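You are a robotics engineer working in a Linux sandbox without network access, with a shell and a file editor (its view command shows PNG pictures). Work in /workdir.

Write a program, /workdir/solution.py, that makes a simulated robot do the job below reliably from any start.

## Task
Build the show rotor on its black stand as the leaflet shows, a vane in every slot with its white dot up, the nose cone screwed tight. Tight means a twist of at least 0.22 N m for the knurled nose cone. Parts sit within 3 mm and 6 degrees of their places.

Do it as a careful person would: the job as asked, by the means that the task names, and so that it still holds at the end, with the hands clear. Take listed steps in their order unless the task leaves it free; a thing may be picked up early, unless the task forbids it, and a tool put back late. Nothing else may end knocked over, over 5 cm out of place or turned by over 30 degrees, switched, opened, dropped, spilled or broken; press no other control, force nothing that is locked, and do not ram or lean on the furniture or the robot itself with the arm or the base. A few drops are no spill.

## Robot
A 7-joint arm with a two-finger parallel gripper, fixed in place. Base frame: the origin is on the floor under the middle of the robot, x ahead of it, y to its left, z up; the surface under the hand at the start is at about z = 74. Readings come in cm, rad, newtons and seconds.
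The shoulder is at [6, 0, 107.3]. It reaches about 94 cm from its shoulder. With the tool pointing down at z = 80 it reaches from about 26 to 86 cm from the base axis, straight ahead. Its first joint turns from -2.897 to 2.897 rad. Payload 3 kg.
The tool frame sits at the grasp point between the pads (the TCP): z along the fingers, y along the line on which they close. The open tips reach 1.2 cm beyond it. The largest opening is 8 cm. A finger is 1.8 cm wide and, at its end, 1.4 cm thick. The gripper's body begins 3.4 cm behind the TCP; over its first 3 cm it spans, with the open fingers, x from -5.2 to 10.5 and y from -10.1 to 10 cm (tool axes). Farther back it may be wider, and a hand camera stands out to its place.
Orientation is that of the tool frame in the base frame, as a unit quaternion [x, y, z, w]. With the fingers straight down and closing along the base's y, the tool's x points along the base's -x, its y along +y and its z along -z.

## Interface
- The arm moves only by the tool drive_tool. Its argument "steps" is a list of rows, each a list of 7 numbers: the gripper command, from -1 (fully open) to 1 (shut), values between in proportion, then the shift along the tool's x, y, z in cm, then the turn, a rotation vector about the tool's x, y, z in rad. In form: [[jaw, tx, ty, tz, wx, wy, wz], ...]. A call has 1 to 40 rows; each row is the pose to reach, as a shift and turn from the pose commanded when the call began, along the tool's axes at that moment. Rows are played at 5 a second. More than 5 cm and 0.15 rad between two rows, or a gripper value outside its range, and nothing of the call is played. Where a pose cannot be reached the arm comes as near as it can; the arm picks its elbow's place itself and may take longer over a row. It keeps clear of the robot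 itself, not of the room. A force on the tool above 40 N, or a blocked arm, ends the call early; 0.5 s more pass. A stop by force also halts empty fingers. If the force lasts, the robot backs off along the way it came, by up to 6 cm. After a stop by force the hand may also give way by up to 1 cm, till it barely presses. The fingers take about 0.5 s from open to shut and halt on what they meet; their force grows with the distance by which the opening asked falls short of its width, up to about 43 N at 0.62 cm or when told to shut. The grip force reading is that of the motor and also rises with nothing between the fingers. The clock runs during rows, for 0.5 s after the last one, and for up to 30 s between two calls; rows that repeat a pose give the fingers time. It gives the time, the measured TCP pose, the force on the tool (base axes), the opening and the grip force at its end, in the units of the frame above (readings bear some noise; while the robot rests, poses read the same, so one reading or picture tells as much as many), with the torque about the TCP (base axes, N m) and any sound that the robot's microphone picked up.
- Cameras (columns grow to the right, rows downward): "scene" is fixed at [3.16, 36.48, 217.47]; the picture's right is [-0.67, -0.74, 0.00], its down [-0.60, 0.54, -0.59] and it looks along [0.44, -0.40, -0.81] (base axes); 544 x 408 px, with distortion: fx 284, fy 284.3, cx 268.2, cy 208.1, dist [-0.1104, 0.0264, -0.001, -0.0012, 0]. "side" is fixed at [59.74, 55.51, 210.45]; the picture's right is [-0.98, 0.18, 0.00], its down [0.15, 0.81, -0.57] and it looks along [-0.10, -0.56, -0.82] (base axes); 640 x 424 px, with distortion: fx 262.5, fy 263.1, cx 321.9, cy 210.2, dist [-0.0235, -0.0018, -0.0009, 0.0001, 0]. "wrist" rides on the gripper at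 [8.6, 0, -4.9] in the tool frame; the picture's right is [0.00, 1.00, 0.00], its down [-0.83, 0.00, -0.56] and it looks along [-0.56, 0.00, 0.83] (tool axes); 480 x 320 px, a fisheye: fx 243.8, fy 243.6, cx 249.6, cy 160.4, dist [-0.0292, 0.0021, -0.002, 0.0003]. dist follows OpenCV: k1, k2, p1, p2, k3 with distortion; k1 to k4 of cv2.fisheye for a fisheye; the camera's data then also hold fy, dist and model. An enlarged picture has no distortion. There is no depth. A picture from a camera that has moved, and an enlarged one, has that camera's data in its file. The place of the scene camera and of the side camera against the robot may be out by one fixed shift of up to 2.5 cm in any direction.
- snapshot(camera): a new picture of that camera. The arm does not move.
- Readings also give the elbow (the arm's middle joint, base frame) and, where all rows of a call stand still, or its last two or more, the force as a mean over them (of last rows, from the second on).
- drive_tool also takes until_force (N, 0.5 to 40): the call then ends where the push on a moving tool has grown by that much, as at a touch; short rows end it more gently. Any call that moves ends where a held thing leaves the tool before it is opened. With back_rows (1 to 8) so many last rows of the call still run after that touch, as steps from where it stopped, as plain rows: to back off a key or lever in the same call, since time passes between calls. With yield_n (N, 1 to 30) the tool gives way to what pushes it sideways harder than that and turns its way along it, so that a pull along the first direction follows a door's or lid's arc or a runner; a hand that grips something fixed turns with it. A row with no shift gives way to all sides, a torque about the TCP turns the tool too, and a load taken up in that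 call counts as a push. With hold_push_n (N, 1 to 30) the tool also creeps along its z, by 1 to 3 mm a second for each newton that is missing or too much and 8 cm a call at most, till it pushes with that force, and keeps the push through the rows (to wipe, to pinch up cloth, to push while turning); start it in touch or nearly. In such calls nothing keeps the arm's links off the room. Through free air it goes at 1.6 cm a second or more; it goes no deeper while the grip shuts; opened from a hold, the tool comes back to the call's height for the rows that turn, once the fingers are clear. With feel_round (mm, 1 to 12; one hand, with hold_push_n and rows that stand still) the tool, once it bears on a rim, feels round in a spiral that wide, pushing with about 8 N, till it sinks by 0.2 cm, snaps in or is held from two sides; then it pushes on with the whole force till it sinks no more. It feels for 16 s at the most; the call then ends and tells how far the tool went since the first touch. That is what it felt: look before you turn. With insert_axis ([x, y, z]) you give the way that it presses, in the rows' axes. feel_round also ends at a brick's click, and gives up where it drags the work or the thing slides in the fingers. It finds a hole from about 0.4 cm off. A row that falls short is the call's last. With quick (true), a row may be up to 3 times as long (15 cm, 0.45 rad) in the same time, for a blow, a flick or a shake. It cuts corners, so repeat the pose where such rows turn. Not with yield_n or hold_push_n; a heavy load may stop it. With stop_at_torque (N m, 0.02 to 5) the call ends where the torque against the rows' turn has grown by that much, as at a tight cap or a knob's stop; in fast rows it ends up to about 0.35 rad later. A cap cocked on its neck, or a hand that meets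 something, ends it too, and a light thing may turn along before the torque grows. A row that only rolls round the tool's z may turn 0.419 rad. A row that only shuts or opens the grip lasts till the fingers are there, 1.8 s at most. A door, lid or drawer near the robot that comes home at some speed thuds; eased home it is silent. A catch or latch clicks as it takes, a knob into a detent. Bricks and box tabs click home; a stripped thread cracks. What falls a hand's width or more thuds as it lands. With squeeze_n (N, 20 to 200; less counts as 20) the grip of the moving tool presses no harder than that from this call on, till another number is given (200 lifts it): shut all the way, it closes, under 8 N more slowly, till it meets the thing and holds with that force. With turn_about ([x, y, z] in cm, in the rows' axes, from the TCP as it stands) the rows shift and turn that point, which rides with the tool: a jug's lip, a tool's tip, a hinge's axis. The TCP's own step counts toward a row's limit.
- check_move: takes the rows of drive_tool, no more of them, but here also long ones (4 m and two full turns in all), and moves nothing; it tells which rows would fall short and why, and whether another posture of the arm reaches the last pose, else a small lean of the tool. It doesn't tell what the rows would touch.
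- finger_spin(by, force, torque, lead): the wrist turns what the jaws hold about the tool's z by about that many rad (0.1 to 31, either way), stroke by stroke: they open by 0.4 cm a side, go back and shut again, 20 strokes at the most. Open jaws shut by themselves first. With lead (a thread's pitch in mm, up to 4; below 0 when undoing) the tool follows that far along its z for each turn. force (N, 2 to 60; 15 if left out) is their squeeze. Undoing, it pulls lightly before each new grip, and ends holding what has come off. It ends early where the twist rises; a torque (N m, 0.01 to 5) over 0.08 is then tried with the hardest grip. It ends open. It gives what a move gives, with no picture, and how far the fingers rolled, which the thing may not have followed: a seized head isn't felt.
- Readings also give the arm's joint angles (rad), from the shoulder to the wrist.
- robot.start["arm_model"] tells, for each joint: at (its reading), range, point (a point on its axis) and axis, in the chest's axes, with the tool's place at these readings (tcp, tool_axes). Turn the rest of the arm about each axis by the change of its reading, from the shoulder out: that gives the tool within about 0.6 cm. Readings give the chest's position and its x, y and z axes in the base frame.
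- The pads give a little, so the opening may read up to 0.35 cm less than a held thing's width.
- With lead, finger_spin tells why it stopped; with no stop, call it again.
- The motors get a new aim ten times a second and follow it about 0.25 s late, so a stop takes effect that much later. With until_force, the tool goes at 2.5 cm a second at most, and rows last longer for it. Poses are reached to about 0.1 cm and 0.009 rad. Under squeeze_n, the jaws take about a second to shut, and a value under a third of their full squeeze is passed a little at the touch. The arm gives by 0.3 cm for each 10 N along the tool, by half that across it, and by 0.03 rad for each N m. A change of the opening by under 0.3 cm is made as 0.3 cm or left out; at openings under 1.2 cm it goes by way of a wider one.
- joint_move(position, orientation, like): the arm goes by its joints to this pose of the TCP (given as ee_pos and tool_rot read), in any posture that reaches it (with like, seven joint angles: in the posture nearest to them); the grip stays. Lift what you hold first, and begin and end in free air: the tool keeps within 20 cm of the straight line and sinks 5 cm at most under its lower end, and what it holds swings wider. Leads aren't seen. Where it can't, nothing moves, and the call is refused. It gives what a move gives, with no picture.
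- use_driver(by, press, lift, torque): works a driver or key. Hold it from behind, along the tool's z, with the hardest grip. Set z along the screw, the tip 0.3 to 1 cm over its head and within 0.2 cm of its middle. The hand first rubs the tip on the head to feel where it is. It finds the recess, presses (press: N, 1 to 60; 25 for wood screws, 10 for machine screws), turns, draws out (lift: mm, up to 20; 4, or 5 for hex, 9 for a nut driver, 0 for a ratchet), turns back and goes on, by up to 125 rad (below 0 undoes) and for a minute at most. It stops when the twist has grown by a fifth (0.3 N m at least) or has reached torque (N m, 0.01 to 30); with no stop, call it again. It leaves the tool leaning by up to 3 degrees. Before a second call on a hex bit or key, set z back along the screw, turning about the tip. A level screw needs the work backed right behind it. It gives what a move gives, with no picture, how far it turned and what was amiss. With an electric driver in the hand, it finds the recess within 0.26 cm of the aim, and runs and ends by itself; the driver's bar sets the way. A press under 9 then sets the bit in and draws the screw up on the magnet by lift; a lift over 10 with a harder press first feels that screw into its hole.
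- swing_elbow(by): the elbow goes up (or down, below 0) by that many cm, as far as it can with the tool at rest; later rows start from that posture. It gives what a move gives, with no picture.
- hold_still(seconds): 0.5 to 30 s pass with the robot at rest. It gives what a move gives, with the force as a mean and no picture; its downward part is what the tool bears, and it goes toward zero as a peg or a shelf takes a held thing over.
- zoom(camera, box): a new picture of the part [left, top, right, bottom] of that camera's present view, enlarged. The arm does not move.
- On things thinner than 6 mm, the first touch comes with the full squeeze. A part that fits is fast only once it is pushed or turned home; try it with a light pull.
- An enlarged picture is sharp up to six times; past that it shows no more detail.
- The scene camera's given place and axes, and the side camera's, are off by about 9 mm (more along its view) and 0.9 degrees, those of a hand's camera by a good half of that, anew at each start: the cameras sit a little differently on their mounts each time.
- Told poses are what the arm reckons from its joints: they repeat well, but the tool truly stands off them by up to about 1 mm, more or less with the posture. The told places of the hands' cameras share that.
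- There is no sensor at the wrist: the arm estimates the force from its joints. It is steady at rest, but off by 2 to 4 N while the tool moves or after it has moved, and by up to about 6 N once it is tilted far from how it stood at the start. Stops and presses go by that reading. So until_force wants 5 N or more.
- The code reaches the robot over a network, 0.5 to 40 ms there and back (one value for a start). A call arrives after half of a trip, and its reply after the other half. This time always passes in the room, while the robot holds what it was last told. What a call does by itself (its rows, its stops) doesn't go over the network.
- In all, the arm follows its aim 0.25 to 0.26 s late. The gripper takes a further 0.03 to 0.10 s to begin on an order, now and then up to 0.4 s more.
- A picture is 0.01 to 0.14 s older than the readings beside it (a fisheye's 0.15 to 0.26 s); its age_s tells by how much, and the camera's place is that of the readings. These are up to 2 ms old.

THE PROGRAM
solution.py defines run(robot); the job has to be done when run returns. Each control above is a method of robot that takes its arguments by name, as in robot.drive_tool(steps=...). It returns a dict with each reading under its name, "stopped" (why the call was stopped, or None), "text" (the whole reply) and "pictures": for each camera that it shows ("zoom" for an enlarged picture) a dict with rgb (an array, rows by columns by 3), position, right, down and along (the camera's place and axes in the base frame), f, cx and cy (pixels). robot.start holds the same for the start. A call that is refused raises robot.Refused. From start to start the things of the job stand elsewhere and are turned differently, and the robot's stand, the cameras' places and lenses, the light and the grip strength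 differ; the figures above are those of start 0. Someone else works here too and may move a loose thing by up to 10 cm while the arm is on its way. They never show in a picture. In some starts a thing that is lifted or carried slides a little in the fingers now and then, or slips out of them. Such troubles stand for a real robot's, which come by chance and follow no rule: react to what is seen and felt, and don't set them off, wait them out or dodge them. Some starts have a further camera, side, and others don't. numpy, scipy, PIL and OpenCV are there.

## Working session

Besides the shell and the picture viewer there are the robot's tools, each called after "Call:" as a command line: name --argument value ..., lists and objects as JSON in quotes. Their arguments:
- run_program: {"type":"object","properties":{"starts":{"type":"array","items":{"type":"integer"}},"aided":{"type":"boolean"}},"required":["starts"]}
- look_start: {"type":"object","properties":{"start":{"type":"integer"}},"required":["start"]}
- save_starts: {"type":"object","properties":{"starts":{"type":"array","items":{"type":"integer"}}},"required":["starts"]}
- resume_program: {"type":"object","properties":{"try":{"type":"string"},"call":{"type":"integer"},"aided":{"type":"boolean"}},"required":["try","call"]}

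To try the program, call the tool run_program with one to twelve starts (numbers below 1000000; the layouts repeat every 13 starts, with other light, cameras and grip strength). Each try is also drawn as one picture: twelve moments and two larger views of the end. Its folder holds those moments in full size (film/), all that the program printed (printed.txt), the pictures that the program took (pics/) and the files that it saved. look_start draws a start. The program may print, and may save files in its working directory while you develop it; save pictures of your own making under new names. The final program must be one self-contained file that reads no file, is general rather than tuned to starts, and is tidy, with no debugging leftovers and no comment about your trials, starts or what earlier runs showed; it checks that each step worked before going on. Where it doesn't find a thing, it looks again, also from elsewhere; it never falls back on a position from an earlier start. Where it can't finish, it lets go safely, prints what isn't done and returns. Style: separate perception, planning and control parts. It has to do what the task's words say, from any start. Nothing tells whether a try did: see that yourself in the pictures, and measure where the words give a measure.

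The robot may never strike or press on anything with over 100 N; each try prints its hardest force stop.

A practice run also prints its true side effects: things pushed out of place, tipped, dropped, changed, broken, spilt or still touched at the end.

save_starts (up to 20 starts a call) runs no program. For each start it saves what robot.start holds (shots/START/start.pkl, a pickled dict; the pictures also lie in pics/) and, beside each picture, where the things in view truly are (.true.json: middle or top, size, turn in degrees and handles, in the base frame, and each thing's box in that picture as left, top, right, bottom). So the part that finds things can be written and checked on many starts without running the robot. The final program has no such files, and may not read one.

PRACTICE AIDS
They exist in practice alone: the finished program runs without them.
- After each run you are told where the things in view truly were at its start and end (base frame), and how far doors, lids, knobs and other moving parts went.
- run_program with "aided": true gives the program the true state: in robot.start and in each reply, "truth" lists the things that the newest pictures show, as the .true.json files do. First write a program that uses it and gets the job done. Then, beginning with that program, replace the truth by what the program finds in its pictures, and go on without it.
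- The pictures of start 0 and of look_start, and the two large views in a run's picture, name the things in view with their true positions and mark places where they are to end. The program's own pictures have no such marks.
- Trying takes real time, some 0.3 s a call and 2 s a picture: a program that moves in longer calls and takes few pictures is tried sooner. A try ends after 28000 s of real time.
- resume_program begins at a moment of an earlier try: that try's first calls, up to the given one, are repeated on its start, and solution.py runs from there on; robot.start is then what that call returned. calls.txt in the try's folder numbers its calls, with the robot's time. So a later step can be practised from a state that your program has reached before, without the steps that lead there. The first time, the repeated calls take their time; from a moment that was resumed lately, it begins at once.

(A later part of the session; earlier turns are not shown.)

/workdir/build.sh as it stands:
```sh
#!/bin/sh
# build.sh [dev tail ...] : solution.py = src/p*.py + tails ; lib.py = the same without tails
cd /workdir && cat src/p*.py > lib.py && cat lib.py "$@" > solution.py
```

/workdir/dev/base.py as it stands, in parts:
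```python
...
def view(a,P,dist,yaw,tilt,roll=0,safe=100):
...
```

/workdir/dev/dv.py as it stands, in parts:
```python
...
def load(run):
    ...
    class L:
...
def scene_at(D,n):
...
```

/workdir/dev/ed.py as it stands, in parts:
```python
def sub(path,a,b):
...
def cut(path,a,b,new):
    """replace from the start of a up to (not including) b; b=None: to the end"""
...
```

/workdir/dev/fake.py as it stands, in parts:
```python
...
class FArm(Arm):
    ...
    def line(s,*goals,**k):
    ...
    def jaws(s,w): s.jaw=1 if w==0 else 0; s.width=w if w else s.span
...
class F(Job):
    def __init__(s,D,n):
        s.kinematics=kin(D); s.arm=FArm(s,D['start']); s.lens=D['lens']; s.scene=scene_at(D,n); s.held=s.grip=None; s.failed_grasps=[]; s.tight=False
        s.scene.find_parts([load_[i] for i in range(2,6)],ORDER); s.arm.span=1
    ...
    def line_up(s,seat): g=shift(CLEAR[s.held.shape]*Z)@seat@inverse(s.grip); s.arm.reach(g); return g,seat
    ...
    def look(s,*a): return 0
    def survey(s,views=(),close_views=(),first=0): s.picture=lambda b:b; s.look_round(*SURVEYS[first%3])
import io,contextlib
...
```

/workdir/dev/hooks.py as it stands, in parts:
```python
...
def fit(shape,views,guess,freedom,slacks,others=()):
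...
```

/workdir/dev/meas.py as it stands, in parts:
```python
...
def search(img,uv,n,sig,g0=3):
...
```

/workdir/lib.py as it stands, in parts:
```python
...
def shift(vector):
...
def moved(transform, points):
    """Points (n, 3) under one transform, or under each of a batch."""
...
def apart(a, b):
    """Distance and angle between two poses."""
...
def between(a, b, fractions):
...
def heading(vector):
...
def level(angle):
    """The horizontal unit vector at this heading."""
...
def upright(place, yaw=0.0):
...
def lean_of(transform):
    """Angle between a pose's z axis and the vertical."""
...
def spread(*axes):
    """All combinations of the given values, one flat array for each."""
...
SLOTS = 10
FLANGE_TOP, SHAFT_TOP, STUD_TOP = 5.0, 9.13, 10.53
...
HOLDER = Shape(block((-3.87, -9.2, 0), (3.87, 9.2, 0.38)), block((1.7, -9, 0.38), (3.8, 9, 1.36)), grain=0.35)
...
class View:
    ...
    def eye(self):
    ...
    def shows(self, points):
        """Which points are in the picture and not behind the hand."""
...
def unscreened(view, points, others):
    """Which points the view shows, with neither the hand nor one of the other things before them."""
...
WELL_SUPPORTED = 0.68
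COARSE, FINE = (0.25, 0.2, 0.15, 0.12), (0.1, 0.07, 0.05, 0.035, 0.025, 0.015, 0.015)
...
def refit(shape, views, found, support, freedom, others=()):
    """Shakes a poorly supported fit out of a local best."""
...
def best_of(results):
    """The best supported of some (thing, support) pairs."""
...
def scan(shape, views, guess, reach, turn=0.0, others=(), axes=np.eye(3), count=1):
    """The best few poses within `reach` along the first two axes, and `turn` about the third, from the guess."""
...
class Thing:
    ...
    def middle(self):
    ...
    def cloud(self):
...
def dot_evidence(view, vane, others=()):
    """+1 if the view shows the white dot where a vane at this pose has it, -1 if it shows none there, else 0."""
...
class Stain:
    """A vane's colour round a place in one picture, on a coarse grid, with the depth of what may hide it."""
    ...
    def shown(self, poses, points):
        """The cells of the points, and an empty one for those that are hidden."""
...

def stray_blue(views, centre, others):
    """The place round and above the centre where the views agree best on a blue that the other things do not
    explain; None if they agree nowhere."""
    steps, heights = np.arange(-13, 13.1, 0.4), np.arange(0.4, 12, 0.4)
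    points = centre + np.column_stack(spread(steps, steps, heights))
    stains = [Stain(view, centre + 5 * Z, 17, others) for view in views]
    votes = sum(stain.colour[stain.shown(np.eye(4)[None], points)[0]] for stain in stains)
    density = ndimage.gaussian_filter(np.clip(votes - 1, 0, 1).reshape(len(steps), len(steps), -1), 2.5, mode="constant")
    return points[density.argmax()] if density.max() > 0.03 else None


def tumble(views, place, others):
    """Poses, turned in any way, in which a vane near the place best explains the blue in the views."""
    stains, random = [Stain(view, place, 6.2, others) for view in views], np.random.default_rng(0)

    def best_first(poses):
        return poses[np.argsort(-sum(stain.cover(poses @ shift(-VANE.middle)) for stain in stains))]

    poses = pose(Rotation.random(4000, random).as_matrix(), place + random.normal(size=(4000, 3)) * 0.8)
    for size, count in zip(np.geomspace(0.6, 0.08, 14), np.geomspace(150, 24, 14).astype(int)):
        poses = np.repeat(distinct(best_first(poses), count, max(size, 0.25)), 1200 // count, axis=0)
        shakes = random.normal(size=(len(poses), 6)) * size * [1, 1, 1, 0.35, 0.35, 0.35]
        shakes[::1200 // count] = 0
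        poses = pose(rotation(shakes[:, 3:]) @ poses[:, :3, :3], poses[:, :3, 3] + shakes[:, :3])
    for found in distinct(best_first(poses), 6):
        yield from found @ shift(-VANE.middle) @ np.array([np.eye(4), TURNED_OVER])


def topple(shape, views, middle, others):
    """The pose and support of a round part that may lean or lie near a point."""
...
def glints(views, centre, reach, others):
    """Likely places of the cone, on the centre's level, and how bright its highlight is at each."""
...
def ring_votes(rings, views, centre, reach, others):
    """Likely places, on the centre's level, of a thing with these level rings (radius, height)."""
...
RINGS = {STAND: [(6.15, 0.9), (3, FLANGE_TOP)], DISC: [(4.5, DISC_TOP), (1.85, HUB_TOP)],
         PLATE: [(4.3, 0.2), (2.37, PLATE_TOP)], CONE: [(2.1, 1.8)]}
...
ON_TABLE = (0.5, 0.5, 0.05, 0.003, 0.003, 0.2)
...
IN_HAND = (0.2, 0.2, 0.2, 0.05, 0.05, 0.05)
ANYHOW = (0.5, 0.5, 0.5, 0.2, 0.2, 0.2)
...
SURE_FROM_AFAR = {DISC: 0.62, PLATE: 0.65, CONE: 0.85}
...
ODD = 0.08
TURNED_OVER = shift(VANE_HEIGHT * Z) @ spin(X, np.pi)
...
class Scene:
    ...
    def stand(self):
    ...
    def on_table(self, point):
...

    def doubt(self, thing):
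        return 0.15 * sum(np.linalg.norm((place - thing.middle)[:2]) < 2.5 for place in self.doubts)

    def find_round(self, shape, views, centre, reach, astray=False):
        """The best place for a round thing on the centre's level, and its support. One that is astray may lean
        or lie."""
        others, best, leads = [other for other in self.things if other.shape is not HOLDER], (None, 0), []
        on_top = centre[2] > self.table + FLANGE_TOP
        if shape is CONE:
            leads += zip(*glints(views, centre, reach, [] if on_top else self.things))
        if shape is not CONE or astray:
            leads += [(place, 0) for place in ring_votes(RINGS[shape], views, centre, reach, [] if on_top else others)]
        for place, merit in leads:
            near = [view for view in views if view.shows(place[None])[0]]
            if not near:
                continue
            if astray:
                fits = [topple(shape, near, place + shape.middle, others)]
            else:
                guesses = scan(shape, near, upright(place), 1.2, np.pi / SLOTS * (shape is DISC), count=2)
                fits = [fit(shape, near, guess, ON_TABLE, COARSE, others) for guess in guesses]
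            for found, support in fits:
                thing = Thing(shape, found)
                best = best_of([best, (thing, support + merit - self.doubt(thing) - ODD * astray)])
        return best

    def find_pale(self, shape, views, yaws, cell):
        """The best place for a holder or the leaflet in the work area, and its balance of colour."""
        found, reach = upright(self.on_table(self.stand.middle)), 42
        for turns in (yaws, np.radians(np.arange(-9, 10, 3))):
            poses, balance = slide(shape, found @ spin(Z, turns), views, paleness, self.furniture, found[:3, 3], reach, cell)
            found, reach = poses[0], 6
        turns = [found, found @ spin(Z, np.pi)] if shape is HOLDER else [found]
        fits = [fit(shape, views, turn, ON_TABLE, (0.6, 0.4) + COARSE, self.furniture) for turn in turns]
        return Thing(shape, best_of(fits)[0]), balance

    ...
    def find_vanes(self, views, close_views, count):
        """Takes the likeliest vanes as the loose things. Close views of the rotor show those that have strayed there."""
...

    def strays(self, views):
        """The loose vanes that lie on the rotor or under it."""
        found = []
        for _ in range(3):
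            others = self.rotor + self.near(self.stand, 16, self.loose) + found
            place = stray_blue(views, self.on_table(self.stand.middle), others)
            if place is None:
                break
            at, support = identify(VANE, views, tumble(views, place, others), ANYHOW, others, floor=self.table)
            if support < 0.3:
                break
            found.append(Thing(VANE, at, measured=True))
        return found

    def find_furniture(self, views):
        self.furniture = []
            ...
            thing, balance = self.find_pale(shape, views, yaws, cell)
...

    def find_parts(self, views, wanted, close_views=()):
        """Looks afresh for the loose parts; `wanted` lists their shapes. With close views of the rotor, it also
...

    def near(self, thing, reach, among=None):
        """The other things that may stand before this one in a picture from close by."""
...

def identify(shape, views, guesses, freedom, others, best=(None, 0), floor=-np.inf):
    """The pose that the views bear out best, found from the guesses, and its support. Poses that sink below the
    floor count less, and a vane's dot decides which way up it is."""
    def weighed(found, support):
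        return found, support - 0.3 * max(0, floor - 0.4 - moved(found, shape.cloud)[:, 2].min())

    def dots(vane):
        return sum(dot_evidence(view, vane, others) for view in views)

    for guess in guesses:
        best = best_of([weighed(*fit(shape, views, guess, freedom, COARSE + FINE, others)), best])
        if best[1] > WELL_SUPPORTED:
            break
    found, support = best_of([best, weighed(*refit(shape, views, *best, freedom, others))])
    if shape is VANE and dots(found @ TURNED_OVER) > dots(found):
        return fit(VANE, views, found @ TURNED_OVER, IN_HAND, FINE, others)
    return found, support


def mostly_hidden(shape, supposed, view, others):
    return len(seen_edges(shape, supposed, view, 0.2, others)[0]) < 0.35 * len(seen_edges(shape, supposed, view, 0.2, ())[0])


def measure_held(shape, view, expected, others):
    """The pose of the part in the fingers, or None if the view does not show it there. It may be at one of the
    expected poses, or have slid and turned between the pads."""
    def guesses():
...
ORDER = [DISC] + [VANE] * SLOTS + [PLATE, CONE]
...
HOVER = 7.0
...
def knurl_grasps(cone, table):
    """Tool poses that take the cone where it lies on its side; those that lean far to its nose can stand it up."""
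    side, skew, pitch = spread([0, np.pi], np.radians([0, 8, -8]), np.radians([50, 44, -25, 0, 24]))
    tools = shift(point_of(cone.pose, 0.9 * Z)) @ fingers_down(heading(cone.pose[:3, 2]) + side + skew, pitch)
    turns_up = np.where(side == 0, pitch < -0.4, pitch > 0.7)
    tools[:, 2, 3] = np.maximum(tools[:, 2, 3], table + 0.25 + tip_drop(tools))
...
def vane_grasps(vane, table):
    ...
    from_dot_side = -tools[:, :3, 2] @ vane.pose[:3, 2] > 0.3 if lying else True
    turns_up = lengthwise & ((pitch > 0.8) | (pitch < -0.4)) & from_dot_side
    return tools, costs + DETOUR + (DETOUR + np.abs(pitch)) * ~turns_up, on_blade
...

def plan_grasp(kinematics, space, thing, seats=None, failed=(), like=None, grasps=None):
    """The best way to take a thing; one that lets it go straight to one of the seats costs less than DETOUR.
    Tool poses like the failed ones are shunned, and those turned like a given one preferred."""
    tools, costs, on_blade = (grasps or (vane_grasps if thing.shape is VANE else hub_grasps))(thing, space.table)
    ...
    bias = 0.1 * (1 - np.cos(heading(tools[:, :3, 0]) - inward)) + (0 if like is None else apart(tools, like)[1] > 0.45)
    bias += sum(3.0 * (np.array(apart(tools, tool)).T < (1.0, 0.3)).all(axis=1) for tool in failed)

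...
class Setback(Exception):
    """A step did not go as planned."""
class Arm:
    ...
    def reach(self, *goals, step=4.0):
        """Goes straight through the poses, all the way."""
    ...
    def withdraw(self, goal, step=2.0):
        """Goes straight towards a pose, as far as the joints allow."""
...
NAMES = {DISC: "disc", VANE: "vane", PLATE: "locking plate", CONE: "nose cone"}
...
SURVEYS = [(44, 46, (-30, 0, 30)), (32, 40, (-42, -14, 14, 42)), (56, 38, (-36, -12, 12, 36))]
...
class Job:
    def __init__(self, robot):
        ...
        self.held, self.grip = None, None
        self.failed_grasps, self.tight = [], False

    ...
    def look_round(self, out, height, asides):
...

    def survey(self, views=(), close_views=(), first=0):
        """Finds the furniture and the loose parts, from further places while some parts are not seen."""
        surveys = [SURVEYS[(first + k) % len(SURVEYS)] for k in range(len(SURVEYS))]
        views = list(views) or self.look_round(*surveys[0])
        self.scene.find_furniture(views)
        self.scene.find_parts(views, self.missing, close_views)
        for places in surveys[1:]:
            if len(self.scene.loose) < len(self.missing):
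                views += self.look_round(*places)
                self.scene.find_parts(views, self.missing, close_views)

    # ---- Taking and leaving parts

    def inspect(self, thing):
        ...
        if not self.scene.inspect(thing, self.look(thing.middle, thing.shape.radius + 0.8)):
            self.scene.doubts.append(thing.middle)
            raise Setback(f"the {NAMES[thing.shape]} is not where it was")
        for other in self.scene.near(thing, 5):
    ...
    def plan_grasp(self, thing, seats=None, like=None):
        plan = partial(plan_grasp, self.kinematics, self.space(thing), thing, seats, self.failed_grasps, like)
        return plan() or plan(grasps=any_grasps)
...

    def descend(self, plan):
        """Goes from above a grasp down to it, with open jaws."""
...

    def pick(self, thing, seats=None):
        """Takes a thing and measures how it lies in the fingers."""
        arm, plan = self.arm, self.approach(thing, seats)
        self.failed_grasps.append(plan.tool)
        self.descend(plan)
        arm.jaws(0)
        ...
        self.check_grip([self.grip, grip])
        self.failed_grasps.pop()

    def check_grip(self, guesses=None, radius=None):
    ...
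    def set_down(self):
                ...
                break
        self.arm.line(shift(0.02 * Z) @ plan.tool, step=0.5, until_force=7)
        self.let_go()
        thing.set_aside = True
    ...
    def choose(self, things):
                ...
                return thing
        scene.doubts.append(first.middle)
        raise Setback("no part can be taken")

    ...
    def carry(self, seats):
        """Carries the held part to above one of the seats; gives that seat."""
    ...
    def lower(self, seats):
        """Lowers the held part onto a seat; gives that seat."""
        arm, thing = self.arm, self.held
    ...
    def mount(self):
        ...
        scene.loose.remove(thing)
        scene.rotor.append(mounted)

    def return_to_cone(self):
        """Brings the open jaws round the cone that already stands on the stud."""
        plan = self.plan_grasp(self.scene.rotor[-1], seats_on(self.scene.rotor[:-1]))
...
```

View /workdir/v.png

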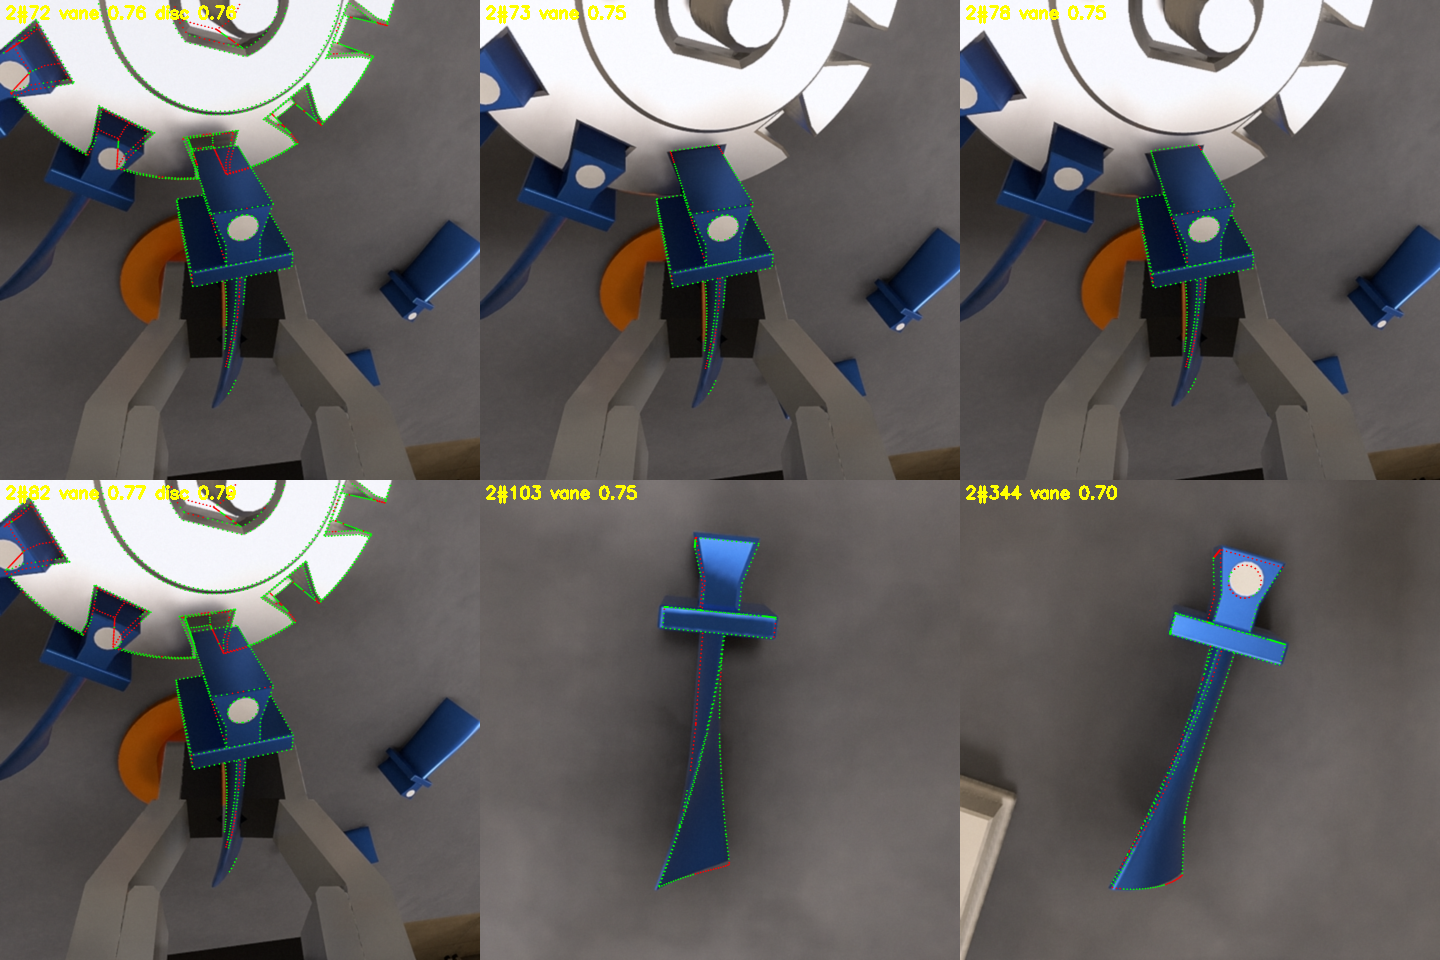

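```bash
cd /workdir && PYTHONPATH=dev:$PYTHONPATH python3 - <<'E'
from ed import *
cut('p4','def stray_blue(','def tumble(','''def stray_vane(views, centre, others):
    """The pose of a vane on the rotor or under it: where the views agree on a blue that the other things do not
    explain. None if there is no such place."""
    def votes(points):
        return sum(stain.colour[stain.shown(np.eye(4)[None], points)[0]] for stain in stains)

    stains, steps = [Stain(view, centre + 5 * Z, 17, others) for view in views], np.arange(-13, 13.1, 0.4)
    offsets = np.column_stack(spread(steps, steps, np.arange(0.4, 11, 0.4)))
    agreed = np.clip(votes(centre + offsets) - 1, 0, 1) * (np.linalg.norm(offsets * (1, 1, 0.7), axis=1) < 13)
    density = ndimage.gaussian_filter(agreed.reshape(len(steps), len(steps), -1), 2.5, mode="constant")
    if density.max() < 0.03:
        return None
    guesses = tumble(views, centre + offsets[density.argmax()], others)
    found, _ = identify(VANE, views, guesses, ANYHOW, others, floor=centre[2])
    return found if votes(moved(found, VANE.cloud)).mean() > 1 else None


''')
cut('p4','    def strays(','    def find_furniture(','''    def strays(self, views):
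        """The loose vanes that lie on the rotor or under it."""
        found = []
        while len(found) < 4:
            at = stray_vane(views, self.on_table(self.stand.middle), self.rotor + self.near(self.stand, 24, self.loose) + found)
            if at is None:
                break
            found.append(Thing(VANE, at, measured=True))
        return found

''')
cut('p4','    def find_round(','    def find_pale(','''    def leads(self, shape, views, centre, reach, astray):
        """Places on the centre's level where a round thing may be, each with a merit."""
        masked = self.things if centre[2] < self.table + FLANGE_TOP else []
        leads = list(zip(*glints(views, centre, reach, masked))) if shape is CONE else []
        if shape is not CONE or astray:
            masked = [thing for thing in masked if thing.shape is not HOLDER]
            leads += [(place, 0) for place in ring_votes(RINGS[shape], views, centre, reach, masked)]
        return leads

    def find_round(self, shape, views, centre, reach, astray=False, last_seen=()):
        """The best place for a round thing on the centre's level, and its support. One that is astray may lean
        or lie."""
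        others, best = [other for other in self.things if other.shape is not HOLDER], (None, 0)
        leads = self.leads(shape, views, centre, reach, astray)
        for place in last_seen:
            leads.append((place, 0.15 + max((merit for at, merit in leads if np.linalg.norm(at - place) < 2), default=0)))
        for place, merit in leads:
            near = [view for view in views if view.shows(place[None])[0]]
            if not near:
                continue
            if astray:
                fits = [topple(shape, near, place + shape.middle, others)]
            else:
                guesses = scan(shape, near, upright(place), 1.2, np.pi / SLOTS * (shape is DISC), count=2)
                fits = [fit(shape, near, guess, ON_TABLE, COARSE, others) for guess in guesses]
            for found, support in fits:
                thing = Thing(shape, found)
                best = best_of([best, (thing, support + merit - self.doubt(thing) - ODD * astray)])
        return best

    def find_at_rotor(self, shape, views):
        """A round part that close views show on the rotor or under it, and its support."""
        centre, best = self.on_table(self.stand.middle), (None, 0)
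        others = self.near(self.stand, 20) + [self.stand]
        for place, _ in self.leads(shape, views, centre + 9 * Z, 8, True) + self.leads(shape, views, centre, 12, True):
            clear = [view for view in views if unscreened(view, moved(shift(place), shape.cloud[::20]), others).mean() > 0.6]
            if len(clear) > 1:
                found, _ = topple(shape, clear[:2], place + shape.middle, others)
                support = np.mean([fit(shape, [view], found, IN_HAND, FINE, others)[1] for view in clear])
                thing = Thing(shape, found, measured=True)
                best = best_of([best, (thing, support - self.doubt(thing))])
        return best

''')
cut('p4','    def find_parts(','    def near(','''    def find_parts(self, views, wanted, close_views=(), before=()):
        """Looks afresh for the loose parts; `wanted` lists their shapes. A part that was not among the things
        known before may have fallen, which close views of the rotor help to tell."""
        self.loose, centre = [], self.on_table(self.stand.middle)
        self.find_vanes(views, close_views, wanted.count(VANE))
        for shape in (shape for shape in (PLATE, DISC, CONE) if shape in wanted):
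            last_seen = [self.on_table(thing.middle) for thing in before if thing.shape is shape]
            best = self.find_round(shape, views, centre, 55, last_seen=last_seen)
            if close_views and not last_seen and best[1] < SURE_FROM_AFAR[shape]:
                thing, support = self.find_at_rotor(shape, close_views)
                best = (thing, 1) if support > 0.55 else best_of([best, self.find_round(shape, views, centre, 55, True)])
            if best[1] > 0.3:
                self.loose.append(best[0])

''')
cut('p4','def identify(','def mostly_hidden(','''def identify(shape, views, guesses, freedom, others, best=(None, 0), floor=-np.inf):
    """The pose that the views bear out best, found from the guesses, and its support. A fit that sinks below the
    floor counts less and is tried again higher up. A vane's dot decides which way up it is."""
    def sunk(found):
        return max(0, floor - 0.25 - moved(found, shape.cloud)[:, 2].min())

    def weighed(found, support):
        fits, ray = [(found, support)], views[0].eye - found[:3, 3]
        if 0 < sunk(found) < 1.5 and support > 0.4:
            fits.append(fit(shape, views, shift(ray / ray[2] * (sunk(found) + 0.25)) @ found, IN_HAND, COARSE + FINE, others))
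        return best_of((found, support - 0.3 * sunk(found)) for found, support in fits)

    def dots(vane):
        return sum(dot_evidence(view, vane, others) for view in views)

    for guess in guesses:
        best = best_of([weighed(*fit(shape, views, guess, freedom, COARSE + FINE, others)), best])
        if best[1] > WELL_SUPPORTED:
            break
    found, support = best_of([best, weighed(*refit(shape, views, *best, freedom, others))])
    if shape is VANE and dots(found @ TURNED_OVER) > dots(found):
        return weighed(*fit(VANE, views, found @ TURNED_OVER, IN_HAND, COARSE[2:] + FINE, others))
    return found, support


''')
sub('p5','''    turns_up = lengthwise & ((pitch > 0.8) | (pitch < -0.4)) & from_dot_side''',
'''    turns_up = lengthwise & ((pitch > 0.8) | (pitch < -0.4)) & from_dot_side & (skew == 0) & (roll == 0)''')
sub('p5','''    side, skew, pitch = spread([0, np.pi], np.radians([0, 8, -8]), np.radians([50, 44, -25, 0, 24]))''',
'''    side, skew, pitch = spread([0, np.pi], np.radians([0, 12, -12]), np.radians([50, 44, -25, 0, 24]))''')
sub('p5','''    turns_up = np.where(side == 0, pitch < -0.4, pitch > 0.7)''','''    turns_up = np.where(side == 0, pitch < -0.4, pitch > 0.7) & (skew == 0)''')
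cut('p7','    def survey(','    # ---- Taking','''    def survey(self, views=(), close_views=(), first=0):
        """Finds the furniture and the loose parts, from further places while some parts are not seen."""
        scene, views, before = self.scene, list(views), self.scene.loose
        for k in range(len(SURVEYS)):
            if k or not views:
                views += self.look_round(*SURVEYS[(first + k) % len(SURVEYS)])
            if not k:
                scene.find_furniture(views)
            scene.find_parts(views, self.missing, close_views, before)
            if len(scene.loose) == len(self.missing):
                break

''')
sub('p7','''            self.scene.doubts.append(thing.middle)
            raise Setback(f"the {NAMES[thing.shape]} is not where it was")''','''            self.scene.lose(thing)
            raise Setback(f"the {NAMES[thing.shape]} is not where it was")''')
sub('p7','''        scene.doubts.append(first.middle)
''','''        scene.lose(first)
''')
sub('p4','''    def doubt(self''','''    def lose(self, thing):
        """Forgets a loose thing that did not prove to be where it was seen."""
        self.doubts.append(thing.middle)
        self.loose = [other for other in self.loose if other is not thing]

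    def doubt(self''')
cut('p7','    def descend(','    def pick(','''    def ease_to(self, goal, force):
        """Goes straight to a pose, slowly at the end, or until something is met; tells how far short it stopped."""
        distance = apart(goal, self.arm.aim)[0]
        last_steps = between(goal, self.arm.aim, np.array([0.6, 0.35, 0.15, 0]) / max(distance, 0.6))
        self.arm.line(*last_steps, step=0.6, until_force=force)
        return apart(goal, self.arm.tool)[0]

    def descend(self, plan):
        """Goes from above a grasp down to it, with open jaws."""
        arm = self.arm
        if abs(plan.width - arm.width) > 0.3:
            arm.jaws(plan.width)
        arm.reach(plan.hover, plan.tool @ shift(-(HOVER if any(plan.aside) else 3) * Z))
        if self.ease_to(plan.tool, 9) > 0.3:
            arm.withdraw(plan.hover)
            raise Setback("the fingers met something")
        if arm.reply["stopped"]:
            arm.withdraw(shift(0.12 * Z) @ arm.aim)

''')
sub('p7','''        self.failed_grasps.append(plan.tool)
''','''        self.tried_grasps.append(plan.tool)
''')
sub('p7','''        self.failed_grasps.pop()
''','')
sub('p7','seats, self.failed_grasps, like)','seats, self.tried_grasps, like)')
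sub('p7','self.failed_grasps, self.tight','self.tried_grasps, self.tight')
sub('p7','''        scene.rotor.append(mounted)

    def return''','''        scene.rotor.append(mounted)
        self.tried_grasps = []

    def return''')
sub('p7','''        self.arm.line(shift(0.02 * Z) @ plan.tool, step=0.5, until_force=7)
''','''        self.ease_to(shift(0.02 * Z) @ plan.tool, 7)
''')
sub('p5','failed=(), like=None','tried=(), like=None')
sub('p5','Tool poses like the failed ones are shunned','Tool poses like those tried before are shunned')
sub('p5','for tool in failed)','for tool in tried)')
sub('p7','''        for _ in range(3):
            goal, seat = self.line_up(self.carry(seats))
''','''        for farther in (0, 0.08, -0.08):
            goal, seat = self.line_up(self.carry(seats))
            goal = shift(-farther * level(heading(goal[:3, 0]))) @ goal
''')
sub('p7','''        """Lowers the held part onto a seat; gives that seat."""''','''        """Lowers the held part onto a seat; gives that seat. Further tries vary the distance from the camera, which
        is what one picture tells least well."""''')
E
sed -i 's/failed_grasps/tried_grasps/' dev/fake.py; ./build.sh dev/hooks.py; cat > dev/t44.py <<'E'
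"""replays the stock-taking surveys of a stress run"""
from dv import *
import re
run=sys.argv[1]; mode=sys.argv[2]; D,L=load(run); txt=open(f'runs/{run}/dev.txt').read().split('\n'); k0=None
for i,l in enumerate(txt):
    m=re.search(r'#(\d+) MOUNTED',l)
    if m: k0=int(m.group(1))
    m=re.search(r'survey #(\d+)',l)
    if not m or k0 is None or (len(sys.argv)>3 and m.group(1) not in sys.argv[3:]): continue
    n=int(m.group(1)); V=[L[k] for k in range(k0+1,n+1)]; close=[v for v in V if v.tool[2,3]<D['table']+37 and v.no<k0+7 and abs(v.tool[2,2]+np.cos(.05))>.003]; wide=[v for v in V if v not in close]
    sc=scene_at(D,min(n+1,len(L)-1)); sc.furniture=sc.furniture; wanted=ORDER[len(sc.rotor)-1:]; old=list(sc.loose); t0=time.time()
    if mode=='v':
        sc.loose=[]; sc.find_vanes(wide,close,wanted.count(VANE))
        print(n,len(close),len(sc.loose),wanted.count(VANE),' '.join('(%.0f,%.0f%s)'%(*t.middle[:2],',z%.1f*'%t.middle[2] if t.measured else '') for t in sc.loose),'%.0fs'%(time.time()-t0))
    else:
        for sh in (CONE,PLATE):
            if sh in wanted:
                sc.loose=[t for t in old if t.shape is not sh]; t0=time.time(); t,s=sc.find_at_rotor(sh,close); print(n,NAMES[sh],'%.2f'%s,t and (t.middle-sc.on_table(sc.stand.middle)).round(1),t and np.degrees(lean_of(t.pose)).round(),'%.0fs'%(time.time()-t0),flush=True)
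E
python3 dev/t44.py 020_start4 v > /tmp/a 2>&1 & python3 dev/t44.py 020_start6 v;  python3 dev/t44.py 020_start2 v 23 53 128 163; wait; cat /tmp/a
```

```text
23 5 10 10 (63,25,z75.0*) (68,18,z75.1*) (82,43) (54,29) (46,23) (67,48) (69,10) (33,8) (56,-14) (44,-23) 29s
94 5 5 5 (51,30) (82,43) (56,-14) (44,-23) (68,49) 1s
119 6 5 5 (41,31) (82,43) (44,-23) (56,-14) (68,49) 1s
143 6 5 5 (54,26,z74.9*) (81,43) (56,-14) (67,48) (44,-23) 8s
159 5 5 5 (81,43) (43,31) (56,-14) (67,48) (44,-23) 1s
186 5 4 4 (82,43) (67,48) (56,-14) (44,-23) 1s
229 5 0 0  0s
23 5 10 10 (65,51) (67,19,z75.0*) (57,26,z74.9*) (64,-24) (68,-13) (55,-4) (75,47) (71,10) (35,-1) (63,-4) 26s
53 5 9 9 (65,51) (64,-24) (68,-13) (55,-4) (75,47) (42,31) (46,-4) (64,-4) (36,-1) 1s
128 6 5 5 (64,51) (43,3) (64,-24) (68,-13) (75,47) 1s
163 5 5 5 (47,24) (64,51) (64,-24) (68,-13) (75,47) 1s
23 5 10 10 (63,24,z75.2*) (74,39) (76,55) (75,10) (75,25) (55,0) (73,1) (66,-16) (61,-5) (66,36) 16s
52 5 9 9 (74,39) (76,56) (75,10) (55,0) (66,-16) (73,1) (61,-5) (41,36) (65,36) 1s
84 5 6 6 (75,39) (76,56) (73,1) (66,-16) (61,-5) (65,36) 1s
96 6 6 6 (76,56) (74,39) (66,-16) (73,1) (61,-5) (65,36) 1s
110 6 6 6 (74,39) (73,1) (75,56) (66,-16) (66,36) (61,-5) 1s
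127 5 6 6 (58,-6) (74,39) (75,55) (73,1) (66,-16) (61,-5) 1s
142 6 6 6 (75,17) (58,-6) (76,56) (73,1) (61,-5) (66,-16) 1s
167 6 6 6 (58,-6) (36,-10) (76,56) (73,1) (61,-5) (66,-16) 2s
189 5 5 5 (58,-6) (34,27) (36,-10) (76,56) (66,-16) 1s
201 6 5 5 (58,-7) (34,27) (36,-10) (76,56) (66,-16) 1s
215 6 5 5 (58,-6) (34,27) (36,-9) (75,56) (66,-16) 1s
233 5 5 5 (58,-6) (36,-9) (49,14,z74.9*) (76,56) (66,-16) 15s
291 5 0 0  0s
```

```bash
cd /workdir && ls && wc -l src/*.py && cat build.sh
```

```text
build.sh
dev
lib.py
pics
runs
shots
solution.py
src
src_bak_0600
start0
v.png
v2.png
   113 src/p1_geometry.py
   199 src/p2_shapes.py
   271 src/p3_vision.py
   534 src/p4_finding.py
   423 src/p5_planning.py
    94 src/p6_control.py
   471 src/p7_job.py
  2105 total
#!/bin/sh
# build.sh [dev tail ...] : solution.py = src/p*.py + tails ; lib.py = the same without tails
cd /workdir && cat src/p*.py > lib.py && cat lib.py "$@" > solution.py
```

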